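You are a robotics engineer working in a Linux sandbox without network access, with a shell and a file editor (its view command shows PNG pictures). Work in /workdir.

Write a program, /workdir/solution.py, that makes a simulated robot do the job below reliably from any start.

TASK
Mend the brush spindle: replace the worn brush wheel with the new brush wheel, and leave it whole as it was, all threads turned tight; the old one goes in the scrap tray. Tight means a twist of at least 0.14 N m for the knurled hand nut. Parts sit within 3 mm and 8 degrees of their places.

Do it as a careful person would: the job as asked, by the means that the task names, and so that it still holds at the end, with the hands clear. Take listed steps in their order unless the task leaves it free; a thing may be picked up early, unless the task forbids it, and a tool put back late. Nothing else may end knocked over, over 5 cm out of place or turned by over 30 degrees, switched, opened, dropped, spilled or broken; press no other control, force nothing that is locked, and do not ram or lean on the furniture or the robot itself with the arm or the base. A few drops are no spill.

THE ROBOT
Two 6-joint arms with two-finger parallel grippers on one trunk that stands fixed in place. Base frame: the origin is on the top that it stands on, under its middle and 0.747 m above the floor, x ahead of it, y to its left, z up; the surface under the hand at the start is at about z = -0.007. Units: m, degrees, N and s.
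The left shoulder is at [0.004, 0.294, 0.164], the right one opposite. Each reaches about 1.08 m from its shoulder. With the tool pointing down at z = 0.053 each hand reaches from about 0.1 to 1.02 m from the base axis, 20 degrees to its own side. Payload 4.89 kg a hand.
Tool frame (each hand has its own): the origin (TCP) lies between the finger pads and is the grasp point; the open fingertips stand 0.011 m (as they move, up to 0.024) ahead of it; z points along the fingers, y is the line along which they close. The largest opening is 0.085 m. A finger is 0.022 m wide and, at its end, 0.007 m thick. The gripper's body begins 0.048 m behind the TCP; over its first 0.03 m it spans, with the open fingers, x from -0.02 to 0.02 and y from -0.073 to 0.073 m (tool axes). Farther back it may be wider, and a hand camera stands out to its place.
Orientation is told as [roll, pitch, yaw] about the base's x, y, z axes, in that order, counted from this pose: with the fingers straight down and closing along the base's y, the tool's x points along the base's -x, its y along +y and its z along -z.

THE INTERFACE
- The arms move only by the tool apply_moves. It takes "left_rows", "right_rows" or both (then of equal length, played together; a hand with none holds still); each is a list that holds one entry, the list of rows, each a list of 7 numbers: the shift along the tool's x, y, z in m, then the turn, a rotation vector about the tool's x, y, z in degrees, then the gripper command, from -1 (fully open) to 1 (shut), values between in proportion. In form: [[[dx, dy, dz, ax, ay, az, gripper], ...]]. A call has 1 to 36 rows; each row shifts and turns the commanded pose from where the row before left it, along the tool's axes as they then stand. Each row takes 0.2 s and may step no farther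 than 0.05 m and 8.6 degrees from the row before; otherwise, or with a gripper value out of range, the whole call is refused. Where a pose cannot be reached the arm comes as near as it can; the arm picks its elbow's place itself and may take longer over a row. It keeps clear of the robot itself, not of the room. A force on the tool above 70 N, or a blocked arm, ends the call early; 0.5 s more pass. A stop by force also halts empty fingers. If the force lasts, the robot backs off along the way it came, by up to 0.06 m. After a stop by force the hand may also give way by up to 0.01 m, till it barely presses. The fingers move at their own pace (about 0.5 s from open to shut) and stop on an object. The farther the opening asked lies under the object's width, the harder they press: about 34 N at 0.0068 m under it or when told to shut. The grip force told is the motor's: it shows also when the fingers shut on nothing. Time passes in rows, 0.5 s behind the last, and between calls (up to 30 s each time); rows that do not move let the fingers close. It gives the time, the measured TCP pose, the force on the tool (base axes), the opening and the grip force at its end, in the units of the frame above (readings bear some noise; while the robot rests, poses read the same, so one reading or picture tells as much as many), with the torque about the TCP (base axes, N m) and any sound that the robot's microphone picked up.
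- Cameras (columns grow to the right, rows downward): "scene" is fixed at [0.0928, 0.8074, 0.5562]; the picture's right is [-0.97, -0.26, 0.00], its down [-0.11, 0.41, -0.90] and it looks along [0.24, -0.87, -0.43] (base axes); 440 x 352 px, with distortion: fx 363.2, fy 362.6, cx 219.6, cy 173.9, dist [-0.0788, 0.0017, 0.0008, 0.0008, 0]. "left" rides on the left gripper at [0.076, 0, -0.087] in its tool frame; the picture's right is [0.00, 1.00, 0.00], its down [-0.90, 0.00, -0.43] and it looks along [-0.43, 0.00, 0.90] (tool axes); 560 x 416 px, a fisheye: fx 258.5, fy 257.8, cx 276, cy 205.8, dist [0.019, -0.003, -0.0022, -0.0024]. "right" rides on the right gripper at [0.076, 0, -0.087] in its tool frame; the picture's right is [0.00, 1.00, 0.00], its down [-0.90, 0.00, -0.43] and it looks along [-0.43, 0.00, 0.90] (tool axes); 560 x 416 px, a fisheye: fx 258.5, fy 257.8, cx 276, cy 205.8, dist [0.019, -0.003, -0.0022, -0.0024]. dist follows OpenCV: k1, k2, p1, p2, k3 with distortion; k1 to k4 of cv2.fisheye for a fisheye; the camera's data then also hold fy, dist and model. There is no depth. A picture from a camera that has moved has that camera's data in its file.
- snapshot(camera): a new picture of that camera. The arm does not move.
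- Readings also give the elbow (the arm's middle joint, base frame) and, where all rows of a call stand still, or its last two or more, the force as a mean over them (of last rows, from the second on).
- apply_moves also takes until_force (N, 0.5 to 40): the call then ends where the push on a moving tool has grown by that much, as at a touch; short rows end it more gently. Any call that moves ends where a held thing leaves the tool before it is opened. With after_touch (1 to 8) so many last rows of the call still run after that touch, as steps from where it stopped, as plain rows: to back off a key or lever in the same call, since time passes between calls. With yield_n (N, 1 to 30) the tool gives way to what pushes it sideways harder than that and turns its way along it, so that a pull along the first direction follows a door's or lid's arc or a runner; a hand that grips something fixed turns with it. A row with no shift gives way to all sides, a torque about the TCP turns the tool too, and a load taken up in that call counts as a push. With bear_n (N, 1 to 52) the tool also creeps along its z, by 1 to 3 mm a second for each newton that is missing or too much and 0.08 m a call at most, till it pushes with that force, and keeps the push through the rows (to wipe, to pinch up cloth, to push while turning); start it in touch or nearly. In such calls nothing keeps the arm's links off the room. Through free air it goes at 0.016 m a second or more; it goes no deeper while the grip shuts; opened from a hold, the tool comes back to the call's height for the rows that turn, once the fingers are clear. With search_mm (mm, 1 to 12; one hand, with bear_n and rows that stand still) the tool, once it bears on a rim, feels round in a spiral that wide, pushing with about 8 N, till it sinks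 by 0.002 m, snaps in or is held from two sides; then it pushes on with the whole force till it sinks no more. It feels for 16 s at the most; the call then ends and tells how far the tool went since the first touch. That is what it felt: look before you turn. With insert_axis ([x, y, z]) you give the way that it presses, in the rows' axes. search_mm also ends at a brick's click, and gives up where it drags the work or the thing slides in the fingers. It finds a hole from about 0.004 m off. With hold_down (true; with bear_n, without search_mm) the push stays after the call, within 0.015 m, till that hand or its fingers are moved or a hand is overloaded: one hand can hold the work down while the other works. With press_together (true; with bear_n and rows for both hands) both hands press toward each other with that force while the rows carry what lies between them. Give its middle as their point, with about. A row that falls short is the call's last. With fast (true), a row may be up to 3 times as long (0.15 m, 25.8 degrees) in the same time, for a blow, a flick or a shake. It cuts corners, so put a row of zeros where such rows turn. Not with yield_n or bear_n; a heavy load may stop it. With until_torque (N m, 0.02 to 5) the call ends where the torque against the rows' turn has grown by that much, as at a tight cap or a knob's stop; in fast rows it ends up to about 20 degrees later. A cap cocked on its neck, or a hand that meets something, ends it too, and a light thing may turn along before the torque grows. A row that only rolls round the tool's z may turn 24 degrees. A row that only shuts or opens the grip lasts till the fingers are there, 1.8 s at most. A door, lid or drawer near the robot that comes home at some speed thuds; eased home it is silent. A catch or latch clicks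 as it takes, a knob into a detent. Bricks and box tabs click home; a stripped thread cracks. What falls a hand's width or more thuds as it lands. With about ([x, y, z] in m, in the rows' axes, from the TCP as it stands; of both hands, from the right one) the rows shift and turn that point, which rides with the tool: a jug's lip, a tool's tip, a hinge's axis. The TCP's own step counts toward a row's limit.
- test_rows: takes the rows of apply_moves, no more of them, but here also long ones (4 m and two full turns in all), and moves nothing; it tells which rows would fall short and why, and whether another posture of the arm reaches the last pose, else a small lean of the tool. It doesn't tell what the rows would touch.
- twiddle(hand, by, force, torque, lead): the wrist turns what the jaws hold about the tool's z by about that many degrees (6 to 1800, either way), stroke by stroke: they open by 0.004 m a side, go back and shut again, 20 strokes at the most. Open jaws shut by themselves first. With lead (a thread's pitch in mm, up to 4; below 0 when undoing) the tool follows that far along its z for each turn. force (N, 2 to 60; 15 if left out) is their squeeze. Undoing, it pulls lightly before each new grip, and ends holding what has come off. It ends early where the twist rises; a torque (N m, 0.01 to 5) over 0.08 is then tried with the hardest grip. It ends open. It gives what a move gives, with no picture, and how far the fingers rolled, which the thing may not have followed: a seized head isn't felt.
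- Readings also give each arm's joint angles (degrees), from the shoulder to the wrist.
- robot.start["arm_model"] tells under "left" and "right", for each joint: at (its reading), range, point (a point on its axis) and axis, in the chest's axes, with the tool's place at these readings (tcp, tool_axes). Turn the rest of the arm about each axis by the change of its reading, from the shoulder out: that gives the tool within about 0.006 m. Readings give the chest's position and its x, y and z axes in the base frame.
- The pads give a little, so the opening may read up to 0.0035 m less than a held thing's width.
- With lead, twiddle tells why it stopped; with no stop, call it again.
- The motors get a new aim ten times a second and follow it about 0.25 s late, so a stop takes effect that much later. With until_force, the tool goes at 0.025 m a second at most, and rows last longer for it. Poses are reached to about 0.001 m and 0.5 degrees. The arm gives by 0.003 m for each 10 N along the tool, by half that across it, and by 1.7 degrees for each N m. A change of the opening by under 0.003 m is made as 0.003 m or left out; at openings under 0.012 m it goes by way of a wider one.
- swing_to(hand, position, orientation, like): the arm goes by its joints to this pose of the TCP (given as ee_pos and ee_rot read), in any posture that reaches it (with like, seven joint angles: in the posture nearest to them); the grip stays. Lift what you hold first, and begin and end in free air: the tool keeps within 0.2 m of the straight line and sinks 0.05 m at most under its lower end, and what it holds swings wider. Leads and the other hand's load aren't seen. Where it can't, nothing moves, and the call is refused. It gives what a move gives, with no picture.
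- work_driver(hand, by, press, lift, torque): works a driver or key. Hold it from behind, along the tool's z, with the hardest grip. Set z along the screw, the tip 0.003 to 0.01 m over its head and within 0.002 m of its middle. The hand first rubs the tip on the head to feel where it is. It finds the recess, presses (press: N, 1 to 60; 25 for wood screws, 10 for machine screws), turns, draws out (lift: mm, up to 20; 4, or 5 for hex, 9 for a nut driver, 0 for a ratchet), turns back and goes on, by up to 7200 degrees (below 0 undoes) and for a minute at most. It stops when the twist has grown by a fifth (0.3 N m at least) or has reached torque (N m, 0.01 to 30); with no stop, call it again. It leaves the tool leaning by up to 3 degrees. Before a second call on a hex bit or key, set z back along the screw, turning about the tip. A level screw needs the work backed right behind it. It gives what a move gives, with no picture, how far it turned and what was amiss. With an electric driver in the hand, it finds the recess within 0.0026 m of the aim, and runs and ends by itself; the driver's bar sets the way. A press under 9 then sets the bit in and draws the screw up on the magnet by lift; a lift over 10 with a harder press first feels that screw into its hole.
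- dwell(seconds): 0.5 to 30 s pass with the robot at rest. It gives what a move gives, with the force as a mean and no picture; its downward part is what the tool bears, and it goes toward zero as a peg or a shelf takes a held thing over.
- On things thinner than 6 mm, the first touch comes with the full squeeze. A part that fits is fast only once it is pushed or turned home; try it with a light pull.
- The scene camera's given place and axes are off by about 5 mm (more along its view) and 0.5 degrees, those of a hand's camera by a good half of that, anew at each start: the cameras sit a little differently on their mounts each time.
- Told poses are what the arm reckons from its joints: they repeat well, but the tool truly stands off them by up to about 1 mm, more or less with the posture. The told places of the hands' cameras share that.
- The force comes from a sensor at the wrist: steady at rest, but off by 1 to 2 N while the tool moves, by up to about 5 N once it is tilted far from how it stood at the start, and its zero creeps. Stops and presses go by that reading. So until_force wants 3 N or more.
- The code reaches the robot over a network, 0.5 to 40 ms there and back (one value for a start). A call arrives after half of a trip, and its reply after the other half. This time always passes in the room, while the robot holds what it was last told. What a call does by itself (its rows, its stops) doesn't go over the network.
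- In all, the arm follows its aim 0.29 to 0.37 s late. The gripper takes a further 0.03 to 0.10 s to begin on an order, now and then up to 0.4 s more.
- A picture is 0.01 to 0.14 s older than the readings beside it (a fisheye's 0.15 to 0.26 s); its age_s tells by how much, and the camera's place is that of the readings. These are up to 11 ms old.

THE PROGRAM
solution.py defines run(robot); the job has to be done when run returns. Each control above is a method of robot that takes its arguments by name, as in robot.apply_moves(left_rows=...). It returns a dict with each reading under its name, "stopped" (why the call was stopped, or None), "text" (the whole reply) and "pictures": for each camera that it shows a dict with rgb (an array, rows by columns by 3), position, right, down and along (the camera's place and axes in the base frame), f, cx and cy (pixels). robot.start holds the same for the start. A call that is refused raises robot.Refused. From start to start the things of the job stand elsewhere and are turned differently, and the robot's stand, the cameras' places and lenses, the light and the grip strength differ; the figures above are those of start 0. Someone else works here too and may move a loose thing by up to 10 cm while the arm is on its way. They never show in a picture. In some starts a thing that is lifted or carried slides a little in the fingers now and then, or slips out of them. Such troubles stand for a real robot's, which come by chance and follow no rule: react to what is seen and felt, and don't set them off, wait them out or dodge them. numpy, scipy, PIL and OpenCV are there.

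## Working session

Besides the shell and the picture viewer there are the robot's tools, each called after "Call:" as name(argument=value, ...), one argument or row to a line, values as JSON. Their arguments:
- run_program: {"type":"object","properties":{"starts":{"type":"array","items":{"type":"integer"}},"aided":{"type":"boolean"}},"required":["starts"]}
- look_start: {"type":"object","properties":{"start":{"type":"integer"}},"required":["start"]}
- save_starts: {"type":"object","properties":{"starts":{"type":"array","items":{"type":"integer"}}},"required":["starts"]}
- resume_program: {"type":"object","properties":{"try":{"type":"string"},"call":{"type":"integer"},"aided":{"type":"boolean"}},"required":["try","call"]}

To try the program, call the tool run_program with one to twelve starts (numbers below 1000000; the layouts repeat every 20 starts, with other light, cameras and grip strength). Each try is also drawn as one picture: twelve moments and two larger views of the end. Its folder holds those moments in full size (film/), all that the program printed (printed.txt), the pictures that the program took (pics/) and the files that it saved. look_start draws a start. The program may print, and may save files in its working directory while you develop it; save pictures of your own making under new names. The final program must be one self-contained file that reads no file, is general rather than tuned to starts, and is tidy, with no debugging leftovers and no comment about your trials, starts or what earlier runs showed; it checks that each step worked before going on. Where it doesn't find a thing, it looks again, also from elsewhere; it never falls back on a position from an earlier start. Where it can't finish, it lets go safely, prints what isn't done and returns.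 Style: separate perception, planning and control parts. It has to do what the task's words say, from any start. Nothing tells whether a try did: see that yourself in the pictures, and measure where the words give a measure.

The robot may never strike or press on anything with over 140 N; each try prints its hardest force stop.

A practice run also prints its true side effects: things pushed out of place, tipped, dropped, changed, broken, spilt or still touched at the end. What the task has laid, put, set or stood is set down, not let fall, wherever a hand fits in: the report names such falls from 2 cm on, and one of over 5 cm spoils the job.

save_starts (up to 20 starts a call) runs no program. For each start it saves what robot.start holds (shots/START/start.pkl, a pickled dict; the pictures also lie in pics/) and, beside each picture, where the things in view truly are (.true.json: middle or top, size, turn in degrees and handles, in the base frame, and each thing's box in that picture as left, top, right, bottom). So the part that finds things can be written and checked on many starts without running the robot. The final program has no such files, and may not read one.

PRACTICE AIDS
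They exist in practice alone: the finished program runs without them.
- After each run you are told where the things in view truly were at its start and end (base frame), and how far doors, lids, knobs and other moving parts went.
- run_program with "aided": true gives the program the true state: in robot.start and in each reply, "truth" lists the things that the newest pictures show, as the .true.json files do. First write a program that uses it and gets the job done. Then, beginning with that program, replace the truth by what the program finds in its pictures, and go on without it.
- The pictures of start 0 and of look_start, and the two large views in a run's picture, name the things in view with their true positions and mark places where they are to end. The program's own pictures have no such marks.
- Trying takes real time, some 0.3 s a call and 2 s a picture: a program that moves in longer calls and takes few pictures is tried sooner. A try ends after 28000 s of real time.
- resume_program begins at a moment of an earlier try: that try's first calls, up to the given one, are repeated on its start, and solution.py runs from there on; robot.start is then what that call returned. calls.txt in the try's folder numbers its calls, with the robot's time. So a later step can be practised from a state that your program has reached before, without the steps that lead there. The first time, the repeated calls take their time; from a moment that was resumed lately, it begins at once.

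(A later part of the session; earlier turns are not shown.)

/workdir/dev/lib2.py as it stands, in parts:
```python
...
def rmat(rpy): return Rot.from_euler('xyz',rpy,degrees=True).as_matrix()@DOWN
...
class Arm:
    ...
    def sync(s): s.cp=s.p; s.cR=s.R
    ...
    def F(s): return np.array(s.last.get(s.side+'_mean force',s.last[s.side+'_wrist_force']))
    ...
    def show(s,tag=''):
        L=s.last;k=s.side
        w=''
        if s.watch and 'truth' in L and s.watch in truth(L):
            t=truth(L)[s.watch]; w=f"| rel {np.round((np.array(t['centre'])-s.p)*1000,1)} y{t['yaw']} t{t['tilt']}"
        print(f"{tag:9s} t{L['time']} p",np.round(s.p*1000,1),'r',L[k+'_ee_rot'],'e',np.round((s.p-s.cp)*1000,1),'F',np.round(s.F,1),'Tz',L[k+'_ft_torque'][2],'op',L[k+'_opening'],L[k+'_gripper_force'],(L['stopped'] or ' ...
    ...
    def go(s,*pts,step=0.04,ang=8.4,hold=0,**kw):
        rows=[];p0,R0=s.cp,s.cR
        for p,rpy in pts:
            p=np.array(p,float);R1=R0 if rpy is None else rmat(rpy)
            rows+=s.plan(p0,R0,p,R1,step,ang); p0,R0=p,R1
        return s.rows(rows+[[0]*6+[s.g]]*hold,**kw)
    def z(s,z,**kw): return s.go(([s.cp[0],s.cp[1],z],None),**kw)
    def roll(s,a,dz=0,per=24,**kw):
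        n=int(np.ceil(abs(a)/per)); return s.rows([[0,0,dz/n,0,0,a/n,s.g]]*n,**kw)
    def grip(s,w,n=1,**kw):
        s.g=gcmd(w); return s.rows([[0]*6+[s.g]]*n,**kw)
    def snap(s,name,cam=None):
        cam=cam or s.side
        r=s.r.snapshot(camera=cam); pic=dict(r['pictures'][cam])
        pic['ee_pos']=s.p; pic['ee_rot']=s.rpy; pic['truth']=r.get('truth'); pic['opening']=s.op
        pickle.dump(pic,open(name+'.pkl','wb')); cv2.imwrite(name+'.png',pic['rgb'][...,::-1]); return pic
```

View /workdir/v/b.png

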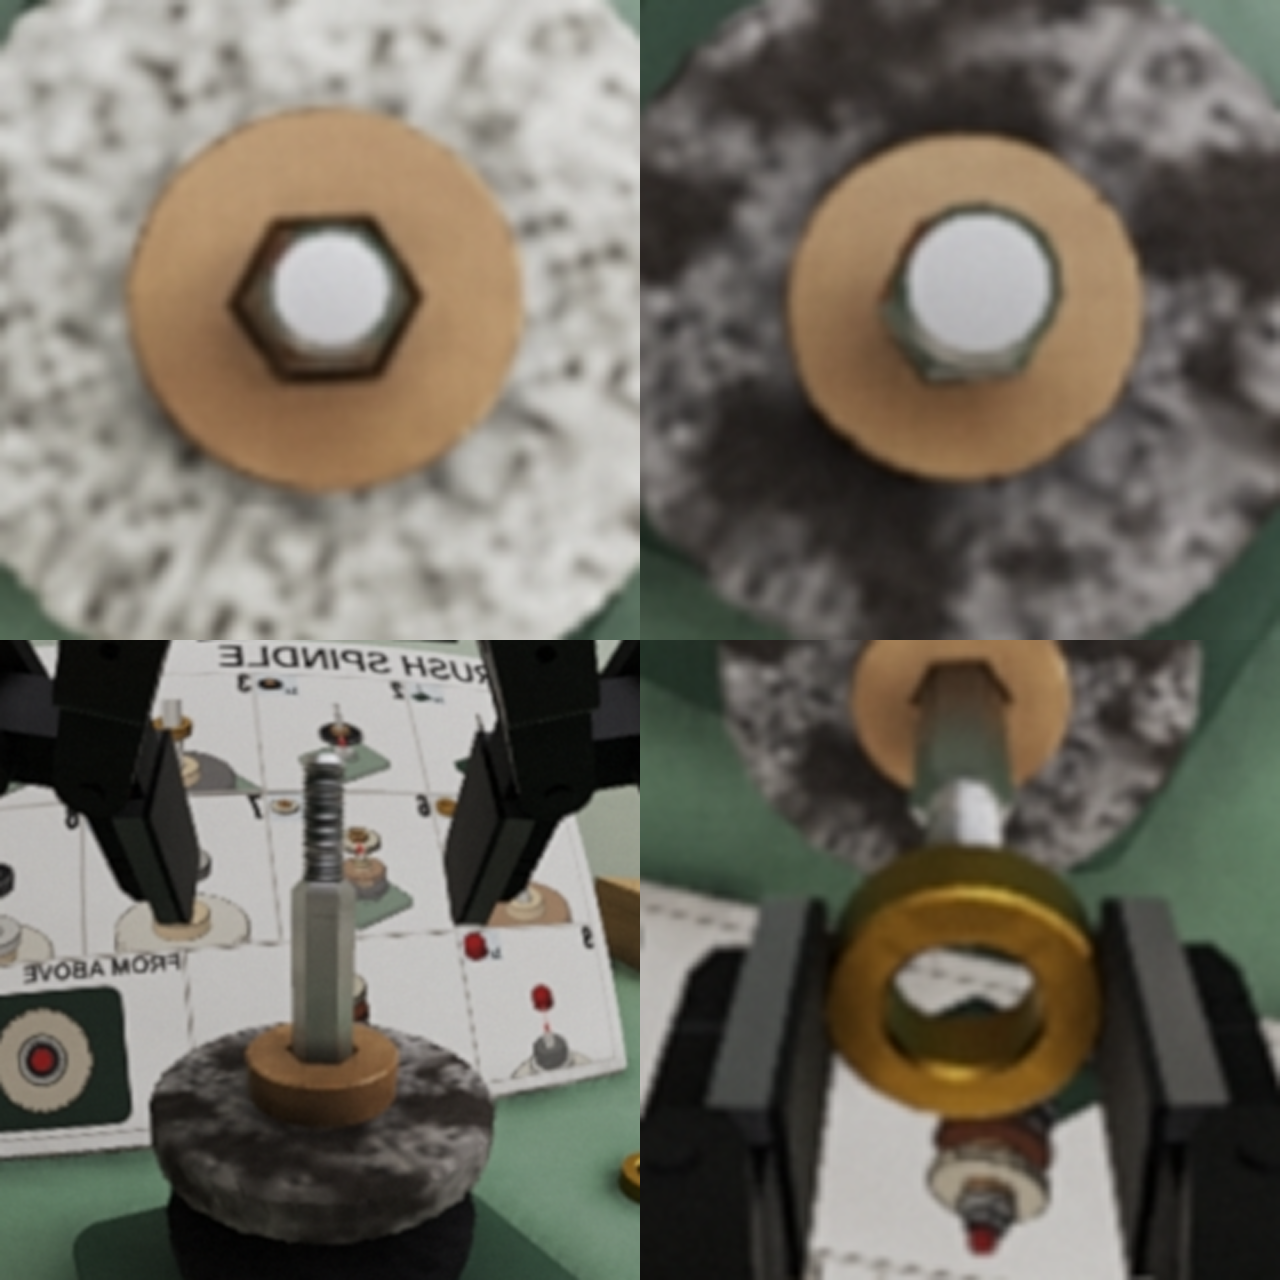

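```bash
cd /workdir; ls runs dev; tail -2 runs/006_start0/calls.txt; python3 -c "
import json
for i in range(20):
    T={}
    for c in ['scene','left','right']:
        for t in json.load(open(f'shots/{i}/pics/000_{c}.true.json'))['things']: T[t['name']]=t
    print(i,[(n[:7],T[n]['centre'][:2],T[n]['yaw']) for n in ('bearing oil bottle','spares box') if n in T], T.get('spares box',{}).get('size'))
"
```

```text
dev:
e1.py
e2.py
e3.py
e4.py
e5.py
lib.py
lib2.py
mont.py

runs:
002_start0
003_start0
004_start0
005_start0
006_start0
97 181.5 s snapshot
98 183.8 s apply_moves
0 [('bearing', [0.612, -0.609], -100.0)] None
1 [] None
2 [] None
3 [('spares ', [0.674, 0.56], -91.0)] [0.212, 0.142, 0.076]
4 [] None
5 [] None
6 [] None
7 [] None
8 [] None
9 [] None
10 [] None
11 [] None
12 [] None
13 [] None
14 [] None
15 [] None
16 [] None
17 [] None
18 [('spares ', [0.81, 0.519], -96.0)] [0.212, 0.142, 0.076]
19 [] None
```

```bash
cd /workdir; cat > dev/e6.py <<'EOF'
def run(robot):
    L=Arm(robot,'left')
    S=np.array([0.3510,-0.0224]); z0=-0.0074; V=[0,0,0]
    G=np.array([-0.0055,0,0.0197])
    def tp(xy,foot,yaw,th=30):
        rpy=[0,th,yaw]; return (np.array([xy[0],xy[1],z0+foot+0.021])-rmat(rpy)@G, rpy)
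    def settle(p,rpy,tag='settle'):
        p=np.array(p,float)
        L.go((p,rpy),hold=1)
        for i in range(2):
            e=p-L.p
            if np.abs(e).max()<0.00035: break
            L.go((L.cp+e*0.8,None),hold=1)
        L.show(tag)
    L.watch='worn brush wheel'
    L.go(tp(S,0.20,0),tp(S,0.11,0),tag='over'); L.snap('w0')
    L.go(tp(S,0.0805,0),step=0.005,until_force=4,tag='down'); L.snap('w1')
    L.grip(0,tag='grip'); L.snap('w2')
    L.go(tp(S,0.19,0),step=0.005,until_force=8,tag='lift'); L.snap('w3')
    tray=[0.218,-0.216]
    L.go(tp(tray,0.19,0),tp(tray,0.015,0),tag='carry'); L.snap('w4')
    L.go(tp(tray,-0.002,0),step=0.002,until_force=3,tag='set'); L.grip(0.06,tag='open')
    L.go(tp(tray,0.08,0)); L.snap('w5')
    N=np.array([0.365,0.243]); L.watch='new brush wheel'
    d=((-117+32)+30)%60-30
    L.go(tp(tray,0.2,0),tp(N,0.2,-d),tp(N,0.03,-d)); L.snap('n0')
    settle(*tp(N,0.0005,-d)); L.snap('n1'); L.grip(0,tag='grip'); L.snap('n2')
    L.go(tp(N,0.19,-d),tp(S,0.19,0),tag='carry'); settle(*tp(S,0.18,0)); L.snap('n3')
    for dy,off in ((12,0),(8,0),(5,0),(-5,0),(0,0.0015),(0,-0.0015)):
        L.go(tp(S+[off,0],0.152,dy),step=0.004,until_force=5,tag=f'pin{dy},{off}')
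        L.go(tp(S+[off,0],0.128,dy),step=0.002,until_force=6,tag='  hex')
        L.z(L.cp[2]+0.012 if L.last['stopped'] else L.cp[2]+0.024,step=0.004,tag='  up')
    L.go(tp(S,0.152,0))
    L.go(tp(S,0.075,0),step=0.004,until_force=6,tag='seat'); L.snap('n4')
    L.grip(0.055,tag='open'); L.go(tp(S,0.21,0),tag='up'); L.snap('n5')
    for name,xy,zp,seat,w in (('brass spacer',(0.4092,0.1304),0.0182,0.123,0.05),('buffing wheel',(0.1796,0.0205),0.0309,0.1467,0.055),('clamp flange',(0.3293,0.1403),0.0152,0.1558,0.06),('knurled hand nut',(0.2497,0.19),0.0175,0.172,0.05)):
        L.watch=name; L.grip(w)
        L.go(([*xy,0.23],V),([xy[0]+0.076,xy[1],0.06],None)); L.snap('top_'+name[:4]); L.go(([*xy,0.06],None)); L.snap('ov_'+name[:4])
        settle([*xy,zp],V); L.grip(0,tag='grip')
        L.go(([*xy,0.23],V),([*S,0.23],None),tag='carry'); settle([*S,zp+0.18],V); L.snap('held_'+name[:4])
        L.z(seat-0.002,step=0.003,until_force=5,tag='seat')
        if 'nut' in name: break
        L.grip(w,tag='open'); L.z(0.23,tag='up')
EOF
cat dev/lib2.py dev/e6.py > solution.py; cat > dev/pr.sh <<'EOF'
cut -c1-420 $1/printed.txt | sed 's/  */ /g; s/stopped in row/ST/; s/(left hand): the force on the tool changed by.*as m[a-z]*//'
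EOF
```

```text
(no output)
```

Call:
resume_program(
  try="006_start0",
  call=98,
  aided=true,
)

```text
start 0: the program ran to its end; ended at 348 s after 113 calls; force stops 0; side effects: bs nut is still touched; picture: runs/007_start0/film.png
truly, at the start (base frame, m): spindle stand middle [0.351, -0.022, 0.08], turned -117.0 degrees; black brush wheel middle [0.351, -0.022, 0.049], turned -117.0 degrees; new brush wheel middle [0.365, 0.243, 0.005], turned -32.0 degrees; buffing wheel middle [0.351, -0.022, 0.121], turned -117.0 degrees; clamp flange middle [0.351, -0.022, 0.138], turned -117.0 degrees; knurled hand nut middle [0.351, -0.022, 0.15], turned -117.0 degrees; end cap middle [0.351, -0.022, 0.168], turned -117.0 degrees; worn brush wheel middle [0.351, -0.022, 0.085], turned -117.0 degrees; scrap tray inside top [0.218, -0.216, -0.003], turned -108.0 degrees; bearing oil bottle cap middle [0.612, -0.609, 0.112], turned -100.0 degrees; leaflet middle [0.559, -0.055, 0.125], turned -105.0 degrees; bearing oil bottle middle [0.612, -0.609, 0.056], turned -100.0 degrees
truly, at the end (base frame, m): spindle stand middle [0.351, -0.022, 0.08], turned -117.0 degrees; black brush wheel middle [0.351, -0.022, 0.049], turned -117.0 degrees; new brush wheel middle [0.351, -0.023, 0.085], turned -57.0 degrees; buffing wheel middle [0.351, -0.023, 0.121], turned -117.0 degrees; clamp flange middle [0.352, -0.023, 0.138], turned -117.0 degrees; knurled hand nut middle [0.351, -0.022, 0.159], turned -92.0 degrees; end cap middle [0.249, 0.12, 0.001], turned -113.0 degrees; worn brush wheel middle [0.219, -0.217, 0.009], turned -117.0 degrees; scrap tray inside top [0.218, -0.216, -0.003], turned -108.0 degrees; leaflet middle [0.559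, -0.055, 0.125], turned -105.0 degrees; scrap tray middle [0.218, -0.216, 0.004], turned -108.0 degrees; bearing oil bottle cap middle [0.612, -0.609, 0.112], turned -100.0 degrees
.3 -0.4  0.5] Tz 0.01 op 0.0385 33.9 stopped in row 23 (left hand): the force on the tool changed by as muc  | rel [ -0.2   0.7 -25.7] y-117.0 t0
open      t307.2 p [351.2 -22.7 146.6] r [0.0, -0.1, 0.3] e [ 1.1 -0.9 -0.1] F [ 0.2 -0.3  0.5] Tz -0.01 op 0.0555 0.0   | rel [ -0.2   0.7 -25.6] y-117.0 t0
up        t308.5 p [350.9 -22.3 229.8] r [0.0, -0.1, 0.3] e [ 0.8 -0.5 -0.2] F [ 0.1  0.1 -0.3] Tz 0.0 op 0.0555 0.1   | rel [ 1.000e-01  3.000e-01 -1.088e+02] y-117.0 t0
settle    t316.7 p [329.1 140.7  15.6] r [0.0, -0.1, 0.3] e [-0.  -0.4  0.4] F [-0.5 -0.6  0.2] Tz 0.01 op 0.0603 0.1   | rel [ -0.1  -0.7 -18.6] y-117.0 t0
grip      t318.5 p [329.  140.7  15.5] r [-0.1, -0.1, 0.3] e [-0.1 -0.4  0.3] F [-0.1 -0.5  0.4] Tz 0.01 op 0.0448 33.6   | rel [  0.    0.3 -18.5] y-117.0 t0
carry     t321.4 p [351.1 -22.6 229.5] r [0.0, 0.0, 0.3] e [ 0.1 -0.2 -0.5] F [ 0.8 -0.7 -1.1] Tz 0.0 op 0.0448 33.8   | rel [  0.9   0.6 -17.5] y-117.0 t0
settle    t322.5 p [351.3 -22.6 194.9] r [0.0, -0.1, 0.3] e [ 0.3 -0.2 -0.3] F [ 0.7 -0.9 -0.1] Tz 0.01 op 0.0448 34.1   | rel [  0.7   0.6 -17.9] y-117.0 t0
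seat      t326.1 p [351.3 -22.7 156.1] r [0.0, -0.1, 0.3] e [ 0.3 -0.3  0. ] F [ 0.  -0.6  1. ] Tz 0.0 op 0.0448 33.8 stopped in row 14 (left hand): the force on the tool changed by as muc  | rel [  0.7  -0.3 -18.1] y-117.0 t0
open      t327.2 p [351.3 -22.7 156. ] r [0.0, -0.1, 0.3] e [ 0.3 -0.3 -0.1] F [-0.  -0.8  0.6] Tz 0.01 op 0.0599 0.1   | rel [  0.7  -0.3 -18. ] y-117.0 t0
up        t328.3 p [351.3 -22.9 230.4] r [-0.1, -0.1, 0.3] e [ 0.3 -0.5  0.4] F [ 0.5 -0.5  0.1] Tz -0.01 op 0.0599 0.0   | rel [  0.7  -0.1 -92.4] y-117.0 t0
settle    t337.1 p [250.1 189.9  17.1] r [-0.1, -0.1, 0.3] e [-0.5 -0.6 -0.2] F [ 0.6 -0.5  0.6] Tz 0.0 op 0.05 0.2   | rel [ -0.1   0.1 -17.1] y-92.0 t0
grip      t338.8 p [250.1 189.9  17.2] r [-0.1, -0.1, 0.3] e [-0.5 -0.6 -0.1] F [ 0.1 -0.6  1.1] Tz 0.0 op 0.0344 33.8   | rel [ -0.1   0.1 -17.2] y-92.0 t0
carry     t341.9 p [351.6 -22.6 230.1] r [-0.1, -0.1, 0.3] e [ 0.6 -0.2  0.1] F [ 0.5 -0.5 -0.1] Tz 0.01 op 0.0344 34.3   | rel [ -0.6   0.6 -17.1] y-92.0 t0
settle    t345.2 p [350.5 -22.8 197.1] r [-0.1, -0.1, 0.3] e [ 0.5 -0.4 -0.6] F [ 0.5 -0.4  0.2] Tz 0.01 op 0.0344 34.1   | rel [ -0.5  -0.2 -17.1] y-92.0 t0
seat      t347.8 p [351.  -22.4 176.8] r [-0.1, -0.1, 0.3] e [ 1. -0.  0.] F [ 0.9 -0.7  1.2] Tz 0.01 op 0.0344 33.9 stopped in row 10 (left hand): the force on the tool changed by as muc  | rel [  0.    0.4 -17.8] y-92.0 t0
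```

```bash
cd /workdir; sh dev/pr.sh runs/007_start0 | head -42; tail -1 runs/007_start0/calls.txt
```

```text
over t185.9 p [356.8 -22.5 142.8] r [-0.1, 30.1, 0.0] e [ 0.7 -0.1 -0.6] F [ 0.4 0.7 -0.9] Tz 0.06 op 0.0551 0.0 | rel [ -5.8 0.5 -57.8] y-117.0 t0
down t187.9 p [356.7 -22.5 113.7] r [-0.1, 30.0, 0.0] e [ 0.6 -0.1 -0.2] F [1.3 1.2 0.1] Tz 0.09 op 0.0551 0.0 | rel [ -5.7 0.5 -28.7] y-117.0 t0
grip t189.0 p [356.8 -22.5 113.8] r [-0.1, 30.0, 0.0] e [ 0.7 -0.1 -0.1] F [1.3 1.5 0.3] Tz 0.12 op 0.0385 34.1 | rel [ -5.8 0.5 -28.8] y-117.0 t0
lift t194.2 p [356.7 -22.2 222.9] r [-0.1, 30.0, 0.0] e [ 0.6 0.2 -0.5] F [ 0.7 1.1 -1.7] Tz 0.05 op 0.0385 33.5 | rel [ -5.7 0.2 -27.9] y-117.0 t0
carry t197.1 p [ 223.3 -217.5 48.5] r [-0.1, 29.9, 0.0] e [ 0.2 -1.5 0.1] F [0.7 1. 1.2] Tz 0.1 op 0.0385 33.9 {'the right upper arm leant on something, up to 39 N': ''} | rel [ -6.3 0.5 -27.5] y-116.0 t18
set t199.4 p [ 223.2 -217.1 37.1] r [-0.1, 30.0, 0.0] e [ 0.1 -1.1 0. ] F [0.8 1.5 0.6] Tz 0.11 op 0.0385 33.2 ST 9  | rel [ -4.2 0.1 -28.1] y-117.0 t1
open t200.5 p [ 223.2 -217.1 37. ] r [-0.1, 30.0, 0.0] e [ 0.1 -1.1 -0.1] F [ 0.9 1.4 -0.3] Tz 0.12 op 0.0603 0.1 | rel [ -4.2 0.1 -28. ] y-117.0 t0
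settle t207.7 p [369.4 245.1 33.6] r [0.0, 30.0, 25.2] e [-0.2 -0. -0.3] F [0.4 0.9 0.2] Tz 0.05 op 0.0603 0.1 | rel [ -4.4 -2.1 -28.6] y-32.0 t0
grip t209.5 p [369.4 245.1 33.7] r [0.1, 30.0, 25.2] e [-0.2 -0. -0.2] F [0.9 1.4 0.3] Tz 0.06 op 0.0385 33.5 | rel [ -4.4 -2.1 -28.7] y-32.0 t0
carry t212.6 p [356.3 -22.8 223. ] r [-0.1, 30.0, 0.3] e [ 0.2 -0.4 -0.4] F [ 0.6 1.5 -1.2] Tz 0.11 op 0.0385 33.2 | rel [ -5.3 -0.2 -29. ] y-57.0 t0
settle t215.9 p [355.9 -22.8 213.4] r [-0.1, 30.0, 0.3] e [-0.1 -0.6 -0.7] F [ 0.6 1.6 -0.9] Tz 0.11 op 0.0385 33.2 | rel [ -4.9 -0.2 -28.4] y-57.0 t0
pin12,0 t218.2 p [356.1 -21.5 185. ] r [0.2, 30.2, 12.0] e [ 0.1 -0.2 -0.4] F [ 0.2 1.6 -0.4] Tz 0.11 op 0.0385 33.8 | rel [ -5.1 -0.5 -29. ] y-45.0 t0
 hex t220.1 p [355.8 -21.8 177.6] r [0.2, 30.3, 12.0] e [-0.2 -0.5 -0. ] F [0.6 1.8 0.2] Tz 0.1 op 0.0385 33.6 ST 7  | rel [ -4.8 -0.2 -28.6] y-45.0 t0
 up t221.7 p [355.7 -21.6 189.5] r [0.2, 30.2, 12.0] e [-0.3 -0.3 -0.1] F [ 0.7 1.4 -0.8] Tz 0.07 op 0.0385 33.4 | rel [ -4.7 -0.4 -28.5] y-45.0 t0
pin8,0 t222.7 p [355.7 -21.8 185.4] r [0.2, 30.2, 8.4] e [-0.3 -0.1 -0. ] F [ 0.6 1.5 -0.5] Tz 0.1 op 0.0385 33.8 | rel [ -4.7 -0.2 -28.4] y-49.0 t0
 hex t226.1 p [355.9 -21.9 161.9] r [0.2, 30.2, 8.4] e [-0.1 -0.2 0.5] F [ 1. 1.7 -0.2] Tz 0.09 op 0.0385 33.7 | rel [ -4.9 -0.1 -28.9] y-49.0 t0
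 up t227.9 p [355.8 -22. 185.5] r [0.2, 30.2, 8.4] e [-0.2 -0.3 0.1] F [ 0.9 1.2 -1.3] Tz 0.05 op 0.0385 33.6 | rel [ -4.8 0. -28.5] y-49.0 t0
pin5,0 t228.8 p [355.9 -22.3 186.2] r [0.1, 30.2, 5.4] e [-0.2 -0.3 0.8] F [ 0.8 1.3 -1. ] Tz 0.07 op 0.0385 33.5 | rel [ -4.9 -0.7 -28.2] y-52.0 t0
 hex t231.9 p [355.8 -22.3 162.1] r [0.2, 30.2, 5.4] e [-0.3 -0.3 0.7] F [ 0.9 1.2 -0.8] Tz 0.08 op 0.0385 33.6 | rel [ -4.8 0.3 -28.1] y-52.0 t0
 up t233.8 p [356.2 -22.2 186.3] r [0.1, 30.2, 5.4] e [ 0.1 -0.2 0.9] F [ 0.4 1.4 -1.6] Tz 0.1 op 0.0385 33.7 | rel [ -5.2 0.2 -28.3] y-52.0 t0
pin-5,0 t234.9 p [356.4 -22.8 186.6] r [0.0, 30.2, -4.9] e [0.3 0. 1.2] F [ 0.9 0.7 -0.7] Tz 0.03 op 0.0385 34.3 | rel [ -4.4 0.8 -28.6] y-62.0 t0
 hex t238.0 p [355.9 -23.3 162.9] r [0.1, 30.2, -4.9] e [-0.2 -0.5 1.5] F [ 0.4 1.5 -0.7] Tz 0.09 op 0.0385 33.5 | rel [ -4.9 0.3 -28.9] y-62.0 t0
 up t239.9 p [356.1 -23. 187.2] r [0.1, 30.1, -4.9] e [ 0. -0.2 1.8] F [ 0.7 1. -0.9] Tz 0.06 op 0.0385 33.9 | rel [ -5.1 1. -28.2] y-62.0 t0
pin0,0.0015 t240.8 p [358.2 -22.8 186.7] r [0.1, 30.2, 0.3] e [ 0.6 -0.4 1.3] F [ 0.1 1.1 -0.8] Tz 0.09 op 0.0385 33.9 | rel [ -5.2 -0.2 -28.7] y-57.0 t0
 hex t243.7 p [357.5 -22.7 168.6] r [0.1, 30.2, 0.3] e [-0.1 -0.3 -0. ] F [-0.5 1.5 0. ] Tz 0.08 op 0.0385 33.7 ST 12  | rel [ -5.5 -0.3 -28.6] y-57.0 t6
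 up t245.2 p [358. -22.8 180.8] r [0.1, 30.2, 0.3] e [ 0.4 -0.4 0.2] F [-2.5 0.3 -2. ] Tz 0.06 op 0.0385 33.5 | rel [ -6. -0.2 -28.8] y-57.0 t6
pin0,-0.0015 t246.3 p [355.5 -22.7 185.3] r [0.1, 30.0, 0.3] e [ 0.9 -0.3 -0.1] F [ 2.8 0.9 -1.5] Tz 0.05 op 0.0385 33.9 | rel [ -5.5 -0.3 -28.3] y-57.0 t6
 hex t249.4 p [355.7 -22.7 162.2] r [0.1, 30.1, 0.3] e [ 1.1 -0.3 0.8] F [ 1.3 1.1 -0.6] Tz 0.08 op 0.0385 33.1 | rel [ -4.7 -0.3 -28.2] y-57.0 t1
 up t251.3 p [355.4 -22.7 186. ] r [0.1, 30.1, 0.3] e [ 0.8 -0.3 0.6] F [ 0.8 1.2 -1.6] Tz 0.07 op 0.0385 33.7 | rel [ -4.4 -0.3 -28. ] y-57.0 t1
seat t257.0 p [356.5 -22.8 113.5] r [0.1, 30.2, 0.3] e [ 0.4 -0.4 -0. ] F [0.2 1.3 0.8] Tz 0.11 op 0.0385 33.4 ST 20  | rel [ -5.5 -0.2 -28.5] y-57.0 t0
open t258.1 p [356.5 -22.8 113.5] r [0.1, 30.2, 0.3] e [ 0.4 -0.4 -0. ] F [ 0.7 1.6 -0.2] Tz 0.11 op 0.0555 0.1 | rel [ -5.5 -0.2 -28.5] y-57.0 t0
up t259.6 p [357.3 -22.5 243.3] r [0.0, 30.1, 0.3] e [ 1.2 -0.1 -0.1] F [ 1. 1.1 -0.9] Tz 0.06 op 0.0555 0.1 | rel [ -6.3 -0.5 -158.3] y-57.0 t0
settle t268.1 p [409.4 130.2 17.9] r [0.1, 0.0, 0.3] e [ 0.4 -0.3 -0.6] F [-0.2 -0.9 0.4] Tz 0.01 op 0.0503 0.1 | rel [ -0.4 -0.2 -19.9] y-117.0 t0
grip t269.9 p [409.4 130.2 17.9] r [0.1, 0.0, 0.3] e [ 0.4 -0.3 -0.6] F [ 0.2 -0.8 0.6] Tz 0.0 op 0.0303 33.2 | rel [ -0.4 -0.2 -19.9] y-117.0 t0
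carry t272.8 p [351.6 -22.7 230.1] r [0.1, 0.0, 0.3] e [ 0.6 -0.3 0.1] F [ 0.5 0. -0.3] Tz -0.01 op 0.0303 33.8 | rel [ -0.6 0.7 -20.1] y-117.0 t0
settle t276.1 p [351.2 -21.8 198.3] r [0.1, 0.0, 0.3] e [ 0.8 -0.2 -0.1] F [ 0.3 -0.7 -0.4] Tz 0.01 op 0.0303 33.3 | rel [ -0.2 -0.2 -20.3] y-117.0 t0
seat t282.1 p [351.4 -22.3 123.2] r [0.1, 0.0, 0.3] e [ 1. -0.7 -0. ] F [ 0.7 -0.5 1.4] Tz 0.0 op 0.0303 33.6 ST 26  | rel [ -0.4 0.3 -20.2] y-117.0 t0
open t283.3 p [351.4 -22.3 123.2] r [0.1, 0.0, 0.3] e [ 1. -0.7 -0. ] F [ 0.7 -0.5 1. ] Tz -0.01 op 0.0503 0.0 | rel [ -0.4 0.3 -20.2] y-117.0 t0
up t284.6 p [350.9 -21.8 229.8] r [0.0, -0.1, 0.3] e [ 0.5 -0.2 -0.2] F [ 0.5 -0.8 0.1] Tz -0.02 op 0.0503 0.1 | rel [ 1.000e-01 -2.000e-01 -1.268e+02] y-117.0 t0
settle t292.8 p [179.6 20.8 30.5] r [0.0, 0.0, 0.3] e [ 0.3 -0.8 -0.4] F [-0.2 -0.7 0. ] Tz 0.0 op 0.0551 0.1 | rel [ -0.6 -0.8 -25.5] y-117.0 t0
grip t294.6 p [179.5 20.8 30.6] r [0.0, 0.0, 0.3] e [ 0.2 -0.8 -0.3] F [ 0.2 -0.3 0.2] Tz -0.01 op 0.0385 34.0 | rel [ -0.5 0.2 -25.6] y-117.0 t0
carry t297.3 p [352.4 -22.9 230.1] r [0.0, 0.0, 0.3] e [ 1.4 -0.5 0.1] F [ 0.1 -0.2 -0.3] Tz 0.01 op 0.0385 33.8 | rel [ -0.4 -0.1 -25.1] y-117.0 t0
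211 347.8 s apply_moves
```

```bash
cd /workdir; cat > dev/e7.py <<'EOF'
def run(robot):
    L=Arm(robot,'left'); L.watch='knurled hand nut'
    S=np.array([0.3510,-0.0224]); z0=-0.0074; V=[0,0,0]
    L.snap('a')
    q=L.last['left_joint angles'][-1]
    L.roll(q+165,dz=0.0015*(q+165)/360,until_torque=0.15,tag='first')
    for k in range(8):
        L.grip(0.046); L.roll(-330,tag='back'); L.grip(0)
        if k<2:
            z=L.cp[2]; L.z(z+0.004,step=0.001,until_force=5,tag='try'); L.z(z)
        L.roll(330,dz=0.0015*330/360,until_torque=0.08,tag='do')
        if L.last['stopped']: print(L.last['stopped']); break
    for j in range(25):
        L.roll(2,tag='more')
        if abs(L.last['left_ft_torque'][2])>0.3: break
    L.roll(-2,tag='less'); L.roll(-2,tag='less');
    L.roll(-60,tag='less')
    L.roll(80,per=3,until_torque=0.22,tag='slow'); L.roll(0.5,tag='more'); L.roll(0.5,tag='more');L.roll(0.5,tag='more')
    L.roll(-60,tag='less')
    L.roll(96,per=24,until_torque=0.22,tag='quick'); L.roll(0.5,tag='more'); L.roll(0.5,tag='more');L.roll(0.5,tag='more')
    L.grip(0.05); L.z(0.23); L.roll(L.last['left_joint angles'][-1]-q,tag='unwind'); L.sync()
    xy=(0.2494,0.1202); L.watch='end cap'; L.grip(0.04)
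    L.go(([*xy,0.23],V),([xy[0]+0.076,xy[1],0.06],None)); L.snap('top_cap'); L.go(([*xy,0.06],None)); L.snap('ov_cap'); L.sync()
    L.go(([*xy,0.0185],V),tag='at'); L.grip(0,tag='grip')
    L.go(([*xy,0.23],V),([*S,0.23],None),tag='carry'); L.sync(); L.go(([*S,0.2],V),tag='over'); L.snap('held_cap')
    L.z(0.175,step=0.002,until_force=4,tag='touch')
    for j in range(12):
        L.z(L.cp[2]-0.001,tag='push')
        if L.F[2]>30: break
    L.z(L.p[2],tag='relax')
    L.z(L.p[2]+0.004,step=0.001,until_force=3,tag='pulltest')
    L.grip(0.046,tag='open'); L.watch='knurled hand nut'
    L.z(0.168); L.roll(-120); L.grip(0,tag='grip')
    for j in range(25): L.roll(5,tag='over')
EOF
cat dev/lib2.py dev/e7.py > solution.py
```

```text
(no output)
```

Call:
resume_program(
  try="007_start0",
  call=211,
  aided=true,
)

```text
start 0: the program ran to its end; ended at 503 s after 109 calls; force stops 0; side effects: bs nut is still touched; picture: runs/008_start0/film.png
truly, at the start (base frame, m): spindle stand middle [0.351, -0.022, 0.08], turned -117.0 degrees; black brush wheel middle [0.351, -0.022, 0.049], turned -117.0 degrees; new brush wheel middle [0.365, 0.243, 0.005], turned -32.0 degrees; buffing wheel middle [0.351, -0.022, 0.121], turned -117.0 degrees; clamp flange middle [0.351, -0.022, 0.138], turned -117.0 degrees; knurled hand nut middle [0.351, -0.022, 0.15], turned -117.0 degrees; end cap middle [0.351, -0.022, 0.168], turned -117.0 degrees; worn brush wheel middle [0.351, -0.022, 0.085], turned -117.0 degrees; scrap tray inside top [0.218, -0.216, -0.003], turned -108.0 degrees; bearing oil bottle cap middle [0.612, -0.609, 0.112], turned -100.0 degrees; leaflet middle [0.559, -0.055, 0.125], turned -105.0 degrees; bearing oil bottle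 middle [0.612, -0.609, 0.056], turned -100.0 degrees
truly, at the end (base frame, m): spindle stand middle [0.351, -0.022, 0.08], turned -117.0 degrees; black brush wheel middle [0.351, -0.022, 0.049], turned -117.0 degrees; new brush wheel middle [0.351, -0.023, 0.085], turned -57.0 degrees; buffing wheel middle [0.351, -0.023, 0.121], turned -117.0 degrees; clamp flange middle [0.352, -0.023, 0.138], turned -117.0 degrees; knurled hand nut middle [0.351, -0.022, 0.15], turned -93.0 degrees; end cap middle [0.351, -0.022, 0.168], turned -113.0 degrees; worn brush wheel middle [0.219, -0.217, 0.009], turned -117.0 degrees; scrap tray inside top [0.218, -0.216, -0.003], turned -108.0 degrees; leaflet middle [0.559, -0.055, 0.125], turned -105.0 degrees; scrap tray middle [0.218, -0.216, 0.004], turned -108.0 degrees; bearing oil bottle cap middle [0.612, -0.609, 0.112], turned -100.0 degrees

over      t489.9 p [350.9 -22.8 168.1] r [0.0, 0.0, 70.9] e [-0.1 -0.4  0.1] F [-0.5 -0.1  0.6] Tz 0.57 op 0.0337 33.8   | rel [  0.1   0.8 -18.1] y-93.0 t0
over      t490.8 p [350.9 -22.7 168. ] r [0.0, 0.0, 66.2] e [-0.1 -0.3  0. ] F [-0.7 -0.4  0.2] Tz 0.65 op 0.034 33.6   | rel [  0.1   0.7 -18. ] y-93.0 t0
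over      t491.6 p [350.9 -22.7 168. ] r [0.0, 0.0, 61.0] e [-0.1 -0.3  0. ] F [0.1 0.  0.2] Tz 0.54 op 0.0344 33.8   | rel [  0.1   0.7 -18. ] y-93.0 t0
over      t492.5 p [350.9 -22.6 168. ] r [0.0, 0.0, 55.6] e [-0.1 -0.2  0. ] F [-0.6 -0.1  0.3] Tz 0.43 op 0.0344 34.0   | rel [  0.1   0.6 -18. ] y-93.0 t0
over      t493.4 p [351.  -22.6 168. ] r [0.0, 0.1, 50.6] e [ 0.  -0.2  0. ] F [0.3 0.2 0.2] Tz 0.34 op 0.0344 33.7   | rel [  0.    0.6 -18. ] y-93.0 t0
over      t494.3 p [351.  -22.6 168. ] r [0.0, 0.1, 45.1] e [ 0.  -0.2  0. ] F [0.7 0.  0.7] Tz 0.17 op 0.034 33.7   | rel [  0.    0.6 -18. ] y-93.0 t0
over      t495.2 p [351.  -22.5 168. ] r [0.0, 0.1, 41.0] e [ 0.  -0.1  0. ] F [0.2 0.2 0.6] Tz 0.57 op 0.0337 33.5   | rel [  0.    0.5 -18. ] y-93.0 t0
over      t496.3 p [351.  -22.5 167.9] r [0.0, 0.1, 36.1] e [ 0.  -0.1 -0.1] F [ 0.  -0.4  0.5] Tz 0.64 op 0.034 33.5   | rel [  0.    0.5 -17.9] y-93.0 t0
over      t497.2 p [351.1 -22.4 167.9] r [0.0, 0.1, 30.8] e [ 0.1  0.  -0.1] F [-0.3 -0.4 -0.2] Tz 0.55 op 0.0344 34.0   | rel [ -0.1   0.4 -17.9] y-93.0 t0
over      t498.1 p [351.2 -22.4 167.9] r [0.0, 0.1, 25.8] e [ 0.2  0.  -0.1] F [-0.7 -0.3  0.2] Tz 0.44 op 0.0344 33.5   | rel [ -0.2   0.4 -17.9] y-93.0 t0
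over      t499.0 p [351.2 -22.4 167.9] r [-0.1, 0.1, 20.6] e [ 0.2  0.  -0.1] F [-0.1 -0.3  0.5] Tz 0.33 op 0.0344 33.7   | rel [ -0.2   0.4 -17.9] y-93.0 t0
over      t499.9 p [351.2 -22.4 167.9] r [-0.1, 0.1, 15.3] e [ 0.2  0.  -0.1] F [ 0.  -0.4  0.5] Tz 0.18 op 0.034 34.0   | rel [ -0.2   0.4 -17.9] y-93.0 t0
over      t500.8 p [351.3 -22.4 167.9] r [-0.1, 0.1, 11.0] e [ 0.3  0.  -0.1] F [ 0.3 -0.5  0.6] Tz 0.57 op 0.0337 33.9   | rel [ -0.3   0.4 -17.9] y-93.0 t0
over      t501.7 p [351.4 -22.4 167.9] r [-0.1, 0.1, 6.3] e [ 0.4  0.  -0.1] F [-0.1 -1.2  0.6] Tz 0.65 op 0.034 34.2   | rel [ -0.4   0.4 -17.9] y-93.0 t0
over      t502.6 p [351.5 -22.5 167.8] r [-0.1, 0.1, 1.1] e [ 0.5 -0.1 -0.2] F [ 0.2 -0.8  0.5] Tz 0.55 op 0.0344 33.8   | rel [ -0.5   0.5 -17.8] y-93.0 t0
over      t503.4 p [351.5 -22.5 167.8] r [-0.1, 0.1, -4.5] e [ 0.5 -0.1 -0.2] F [-0.5 -0.9  0.6] Tz 0.42 op 0.0344 33.3   | rel [ -0.5   0.5 -17.8] y-93.0 t0
```

```bash
cd /workdir; sh dev/pr.sh runs/008_start0 | sed 's/ e \[[^]]*\]//' | head -n -14
```

```text
first t350.4 p [350.9 -22.6 176. ] r [0.0, -0.2, 153.2] F [ 0.1 -0.4 0.5] Tz 0.03 op 0.0344 34.5 | rel [ 0.1 0.6 -18. ] y61.0 t0
back t355.0 p [350.8 -22.5 175.6] r [0.1, -0.2, 122.8] F [ 0.6 -0.1 0.6] Tz 0.0 op 0.0462 0.2 | rel [ 0.2 0.5 -17.6] y61.0 t0
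try t358.1 p [350.9 -22.5 175.8] r [0.1, -0.2, 122.8] F [0.1 0.2 0.7] Tz 0.0 op 0.0344 33.9 ST 4  | rel [ 0.1 0.5 -17.8] y61.0 t0
do t364.5 p [350.7 -22.4 174.4] r [0.1, -0.1, 152.9] F [ 0.5 0.4 -0.1] Tz 0.03 op 0.0344 34.0 | rel [ 0.3 0.4 -17.4] y91.0 t0
back t369.1 p [350.6 -22.4 174.1] r [-0.1, -0.2, 123.0] F [ 0.1 -0.3 0.6] Tz 0.0 op 0.0462 0.1 | rel [ 0.4 0.4 -17.1] y91.0 t0
try t371.5 p [350.8 -22.3 174.3] r [0.0, -0.3, 123.1] F [0.6 0.1 0.6] Tz 0.0 op 0.0344 33.9 ST 4  | rel [ 0.2 0.3 -17.3] y91.0 t0
do t377.9 p [350.7 -22.4 173. ] r [0.0, -0.1, 152.9] F [1. 0.4 0. ] Tz 0.05 op 0.0344 34.0 | rel [ 0.3 0.4 -17. ] y121.0 t0
back t382.5 p [350.6 -22.4 172.6] r [0.2, -0.2, 122.9] F [ 0.4 -0.2 -0.2] Tz 0.02 op 0.0462 0.2 | rel [ 0.4 0.4 -16.6] y121.0 t0
do t387.1 p [350.6 -22.2 171.4] r [0.2, 0.0, 153.1] F [-0.1 0.8 0.5] Tz 0.05 op 0.0344 33.7 | rel [ 0.4 0.2 -17.4] y151.0 t0
back t391.7 p [350.5 -22.1 171.1] r [0.1, -0.2, 122.8] F [ 0.3 -0.3 0.1] Tz 0.0 op 0.0462 0.0 | rel [ 0.5 0.1 -17.1] y151.0 t0
do t398.6 p [350.5 -22.2 170. ] r [0.0, -0.2, 152.8] F [ 0. 0.8 -0.2] Tz 0.03 op 0.0344 33.6 | rel [ 0.5 0.2 -17. ] y-179.0 t0
back t403.2 p [350.6 -22.2 170.4] r [0.1, -0.1, 122.8] F [ 0.2 -0.4 0. ] Tz 0.02 op 0.0462 0.0 | rel [ 0.4 0.2 -17.4] y-179.0 t0
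do t409.2 p [350.7 -22.3 169.3] r [0.0, -0.1, 153.1] F [ 0.5 -0.1 1. ] Tz 0.03 op 0.0344 33.9 | rel [ 0.3 0.3 -17.3] y-149.0 t0
back t413.8 p [350.6 -22.3 169. ] r [0.3, -0.2, 122.9] F [ 1. -0.8 0.1] Tz 0.0 op 0.0462 0.0 | rel [ 0.4 0.3 -17. ] y-149.0 t0
do t420.1 p [350.7 -22.7 167.9] r [-0.1, -0.1, -162.9] F [0.4 0.6 0.3] Tz -0.13 op 0.0344 33.5 ST 13 (left hand): the torque grew by the amount asked; th | rel [ 0.3 0.7 -17.9] y-75.0 t0
ST 13 (left hand): the torque grew by the amount asked; the commanded pose is now the measured one
more t421.1 p [350.7 -22.7 167.9] r [-0.1, -0.1, -163.9] F [-0.2 -0.4 0.1] Tz 0.15 op 0.0344 34.1 | rel [ 0.3 0.7 -17.9] y-76.0 t0
more t421.9 p [350.7 -22.7 167.9] r [-0.1, -0.1, -165.8] F [-0.5 -0.2 0.8] Tz 0.16 op 0.0344 33.3 | rel [ 0.3 0.7 -17.9] y-78.0 t0
more t422.8 p [350.7 -22.7 167.9] r [-0.1, -0.1, -167.9] F [ 0. -0.6 0.9] Tz 0.19 op 0.0344 33.6 | rel [ 0.3 0.7 -17.9] y-80.0 t0
more t423.7 p [350.7 -22.7 167.9] r [-0.1, -0.1, -169.8] F [ 0.5 -0.6 0.8] Tz 0.22 op 0.0344 33.4 | rel [ 0.3 0.7 -17.9] y-82.0 t0
more t424.6 p [350.7 -22.7 167.9] r [-0.1, -0.1, -171.7] F [ 0. -0.3 0.2] Tz 0.22 op 0.0344 34.4 | rel [ 0.3 0.7 -17.9] y-84.0 t0
more t425.5 p [350.7 -22.7 167.9] r [-0.1, -0.1, -173.9] F [ 0.7 -0.9 0.3] Tz 0.27 op 0.0344 33.6 | rel [ 0.3 0.7 -17.9] y-86.0 t0
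more t426.4 p [350.7 -22.6 167.9] r [-0.1, -0.1, -175.6] F [ 0. -0.6 0.3] Tz 0.28 op 0.0344 33.5 | rel [ 0.3 0.6 -17.9] y-88.0 t0
more t427.3 p [350.7 -22.6 167.9] r [-0.1, -0.1, -177.8] F [0.5 0.5 0.4] Tz 0.25 op 0.0344 33.8 | rel [ 0.3 0.6 -17.9] y-90.0 t0
more t428.2 p [350.7 -22.6 167.9] r [-0.1, -0.1, -179.9] F [ 0.4 -0.5 0.3] Tz 0.26 op 0.0344 33.5 | rel [ 0.3 0.6 -17.9] y-92.0 t0
more t429.1 p [350.7 -22.6 167.8] r [-0.1, -0.1, 178.7] F [-0.2 -1.2 0.6] Tz 0.44 op 0.0344 33.4 | rel [ 0.3 0.6 -17.8] y-93.0 t0
less t430.0 p [350.7 -22.6 167.8] r [-0.1, -0.1, 179.2] F [ 0.3 -0.4 0.6] Tz -0.25 op 0.0344 33.9 | rel [ 0.3 0.6 -17.8] y-93.0 t0
less t430.9 p [350.7 -22.7 167.9] r [-0.1, -0.1, -178.5] F [ 0.4 -0.4 0.3] Tz -0.22 op 0.0344 33.5 | rel [ 0.3 0.7 -17.9] y-91.0 t0
less t432.2 p [350.8 -22.8 168.1] r [-0.2, -0.1, -118.3] F [ 0.5 -0.7 0.8] Tz -0.03 op 0.0344 33.6 | rel [ 0.2 0.8 -17.1] y-30.0 t0
slow t437.3 p [350.7 -22.7 167.9] r [-0.1, -0.1, -170.9] F [0.1 0.1 0.2] Tz -0.2 op 0.0344 33.8 ST 19 (left hand): the torque grew by the amount asked; th | rel [ 0.3 0.7 -17.9] y-83.0 t0
more t438.2 p [350.7 -22.7 167.9] r [-0.1, -0.1, -170.9] F [-0.2 -0.1 0.4] Tz -0.01 op 0.0344 33.9 | rel [ 0.3 0.7 -17.9] y-83.0 t0
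more t439.1 p [350.7 -22.7 167.9] r [-0.1, -0.1, -171.1] F [-0.1 0. 0.3] Tz 0.21 op 0.0344 34.2 | rel [ 0.3 0.7 -17.9] y-83.0 t0
more t440.0 p [350.7 -22.7 167.9] r [-0.1, -0.1, -171.7] F [-0.3 -0.1 0.4] Tz 0.23 op 0.0344 33.6 | rel [ 0.3 0.7 -17.9] y-84.0 t0
less t441.3 p [350.8 -22.8 168.1] r [-0.1, -0.1, -112.2] F [ 1.1 -0.5 1. ] Tz -0.02 op 0.0344 33.9 | rel [ 0.2 0.8 -17.1] y-24.0 t0
quick t442.8 p [350.8 -22.7 168. ] r [-0.2, -0.1, 178.2] F [0.7 0.1 1. ] Tz -0.08 op 0.0337 31.3 ST 4 (left hand): the torque grew by the amount asked; the | rel [ 0.2 0.7 -18. ] y-76.0 t0
more t443.7 p [350.8 -22.7 168. ] r [-0.1, -0.1, 179.2] F [ 0.4 -0.6 0.3] Tz 0.13 op 0.0337 31.6 | rel [ 0.2 0.7 -18. ] y-75.0 t0
more t444.6 p [350.8 -22.7 168. ] r [-0.1, -0.1, 178.9] F [ 0.2 -0.6 0.5] Tz 0.13 op 0.0337 31.0 | rel [ 0.2 0.7 -18. ] y-75.0 t0
more t445.5 p [350.8 -22.7 168. ] r [-0.1, -0.1, 178.1] F [ 0.3 -0.8 0.1] Tz 0.15 op 0.0337 31.0 | rel [ 0.2 0.7 -18. ] y-76.0 t0
unwind t449.9 p [350.7 -22.8 229.9] r [0.0, 0.3, 0.4] F [ 0.2 -0.7 0.1] Tz 0.01 op 0.0507 0.0 | rel [ 0.3 0.8 -79.9] y-76.0 t0
at t456.0 p [249.1 120.4 18.4] r [-0.3, 0.2, -0.1] F [-0.2 -0.5 0.3] Tz 0.02 op 0.0407 0.1 | rel [ -0.1 -0.4 -17.4] y-113.0 t0
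grip t457.1 p [249. 120.4 18.5] r [-0.3, 0.2, -0.1] F [-0.4 -0.3 1.2] Tz 0.01 op 0.0196 34.3 | rel [ 0. -0.4 -17.5] y-113.0 t0
carry t460.0 p [350.8 -21.7 230.3] r [-0.3, 0.2, -0.1] F [ 0.4 -0.2 0.5] Tz 0.01 op 0.0196 34.0 | rel [ 0.2 -0.3 -17.3] y-113.0 t0
over t460.9 p [351.1 -22.4 200.8] r [0.0, -0.1, -0.1] F [ 0. -0.3 0.1] Tz 0.02 op 0.0196 34.1 | rel [ -0.1 0.4 -17.8] y-113.0 t0
touch t463.3 p [350.7 -22.7 187.3] r [0.0, -0.1, -0.1] F [-0.1 -0.3 1.1] Tz 0.02 op 0.0196 34.2 ST 9  | rel [ 0.3 0.7 -17.3] y-113.0 t0
push t464.2 p [350.7 -22.7 187.3] r [0.0, -0.1, -0.1] F [-0.2 -0.2 2.8] Tz 0.03 op 0.0196 33.7 | rel [ 0.3 0.7 -17.3] y-113.0 t0
push t465.1 p [350.8 -22.8 187.2] r [0.0, -0.1, -0.1] F [-0.6 0.2 5.3] Tz 0.02 op 0.0196 33.1 | rel [ 0.2 -0.2 -17.2] y-113.0 t0
push t466.0 p [350.8 -22.9 187.2] r [0.0, -0.2, -0.1] F [-1.1 0.9 7.7] Tz 0.02 op 0.0196 33.5 | rel [ 0.2 -0.1 -17.2] y-113.0 t0
push t466.9 p [350.8 -23. 187.2] r [0.0, -0.2, -0.1] F [-1.4 1.2 10.3] Tz 0.03 op 0.0196 33.7 | rel [ 0.2 0. -18.2] y-113.0 t0
push t467.8 p [350.8 -23. 187.1] r [-0.1, -0.2, -0.1] F [-2. 1.6 12.2] Tz 0.03 op 0.0196 34.1 | rel [ 0.2 0. -18.1] y-113.0 t0
push t468.7 p [350.7 -22.8 187.1] r [-0.2, -0.3, -0.1] F [-1.6 0.1 14.1] Tz 0.03 op 0.0196 33.9 | rel [ 0.3 -0.2 -18.1] y-113.0 t0
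push t469.6 p [350.8 -23. 187. ] r [-0.1, -0.2, -0.1] F [-2.8 2.1 16.9] Tz 0.03 op 0.0196 34.2 | rel [ 0.2 0. -18. ] y-113.0 t0
push t470.5 p [350.6 -22.4 186. ] r [-0.2, -0.1, -0.1] F [-3.4 1. 17.1] Tz 0.05 op 0.0196 33.5 {'heard': 'snap'} | rel [ 0.4 0.4 -18. ] y-113.0 t0
push t471.4 p [350.6 -22.4 185.9] r [0.0, 0.0, -0.1] F [-5.8 2.3 20.1] Tz 0.03 op 0.0196 33.6 | rel [ 0.4 0.4 -17.9] y-113.0 t0
push t472.2 p [350.6 -22.4 185.8] r [0.0, -0.1, -0.1] F [-6.4 2.6 22.7] Tz 0.03 op 0.0196 33.7 | rel [ 0.4 0.4 -17.8] y-113.0 t0
push t473.1 p [350.6 -22.4 185.7] r [0.0, -0.2, -0.1] F [-4.9 4.1 24.4] Tz 0.01 op 0.0196 33.9 | rel [ 0.4 0.4 -17.7] y-113.0 t0
push t474.0 p [350.6 -22.4 185.6] r [0.0, -0.2, -0.1] F [-4.7 4.2 24.2] Tz 0.03 op 0.0196 33.7 | rel [ 0.4 0.4 -17.6] y-113.0 t0
relax t474.9 p [350.6 -22.5 185.5] r [0.1, -0.1, -0.1] F [ 0. -0.5 1.3] Tz 0.03 op 0.0196 33.7 | rel [ 0.4 0.5 -17.5] y-113.0 t0
pulltest t476.2 p [350.6 -22.4 185.5] r [0.1, -0.1, -0.1] F [ 0.2 -0.5 0.2] Tz 0.02 op 0.0196 33.8 ST 4  | rel [ 0.4 0.4 -17.5] y-113.0 t0
open t477.3 p [350.6 -22.5 185.5] r [0.1, -0.1, -0.1] F [ 0.1 -0.4 0.4] Tz 0.02 op 0.0455 0.1 | rel [ 0.4 0.5 -17.5] y-113.0 t0
grip t480.9 p [351.1 -22.8 168.3] r [0.0, 0.1, 120.0] F [0.8 0.3 1. ] Tz 0.01 op 0.0337 34.0 | rel [ -0.1 0.8 -18.3] y-76.0 t0
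over t481.8 p [351.1 -22.8 168.2] r [0.0, 0.2, 115.5] F [-0.1 -0.2 0.1] Tz 0.19 op 0.0337 33.6 | rel [ -0.1 0.8 -18.2] y-80.0 t0
over t482.7 p [351.1 -22.8 168.2] r [0.0, 0.2, 110.5] F [-0.2 0. 0.5] Tz 0.23 op 0.0337 33.3 | rel [ -0.1 0.8 -18.2] y-85.0 t0
over t483.6 p [351. -22.8 168.2] r [-0.1, 0.2, 105.5] F [ 0. -0.4 0.4] Tz 0.25 op 0.0337 33.8 | rel [ 0. 0.8 -18.2] y-90.0 t0
over t484.5 p [351. -22.8 168.2] r [0.0, 0.2, 101.1] F [-0.8 -0.6 0.8] Tz 0.57 op 0.0337 33.6 | rel [ 0. 0.8 -18.2] y-93.0 t0
over t485.4 p [351. -22.8 168.1] r [0.0, 0.2, 96.1] F [-0.1 -0.4 0.1] Tz 0.64 op 0.034 33.9 | rel [ 0. 0.8 -18.1] y-93.0 t0
over t486.3 p [351. -22.8 168.1] r [0.0, 0.0, 90.9] F [-0.3 -0.6 0.6] Tz 0.55 op 0.0344 34.0 | rel [ 0. 0.8 -18.1] y-93.0 t0
over t487.2 p [351. -22.8 168. ] r [0.0, 0.0, 85.8] F [-0.2 -0.2 0.7] Tz 0.45 op 0.0344 33.5 | rel [ 0. 0.8 -18. ] y-93.0 t0
over t488.1 p [351. -22.8 168. ] r [0.0, 0.0, 80.5] F [ 0.3 -0.3 1. ] Tz 0.34 op 0.0344 33.7 | rel [ 0. 0.8 -18. ] y-93.0 t0
over t489.0 p [350.9 -22.8 168.1] r [0.0, 0.0, 75.3] F [ 0.6 -0.2 0.5] Tz 0.18 op 0.034 33.9 | rel [ 0.1 0.8 -18.1] y-93.0 t0
over t489.9 p [350.9 -22.8 168.1] r [0.0, 0.0, 70.9] F [-0.5 -0.1 0.6] Tz 0.57 op 0.0337 33.8 | rel [ 0.1 0.8 -18.1] y-93.0 t0
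over t490.8 p [350.9 -22.7 168. ] r [0.0, 0.0, 66.2] F [-0.7 -0.4 0.2] Tz 0.65 op 0.034 33.6 | rel [ 0.1 0.7 -18. ] y-93.0 t0
```

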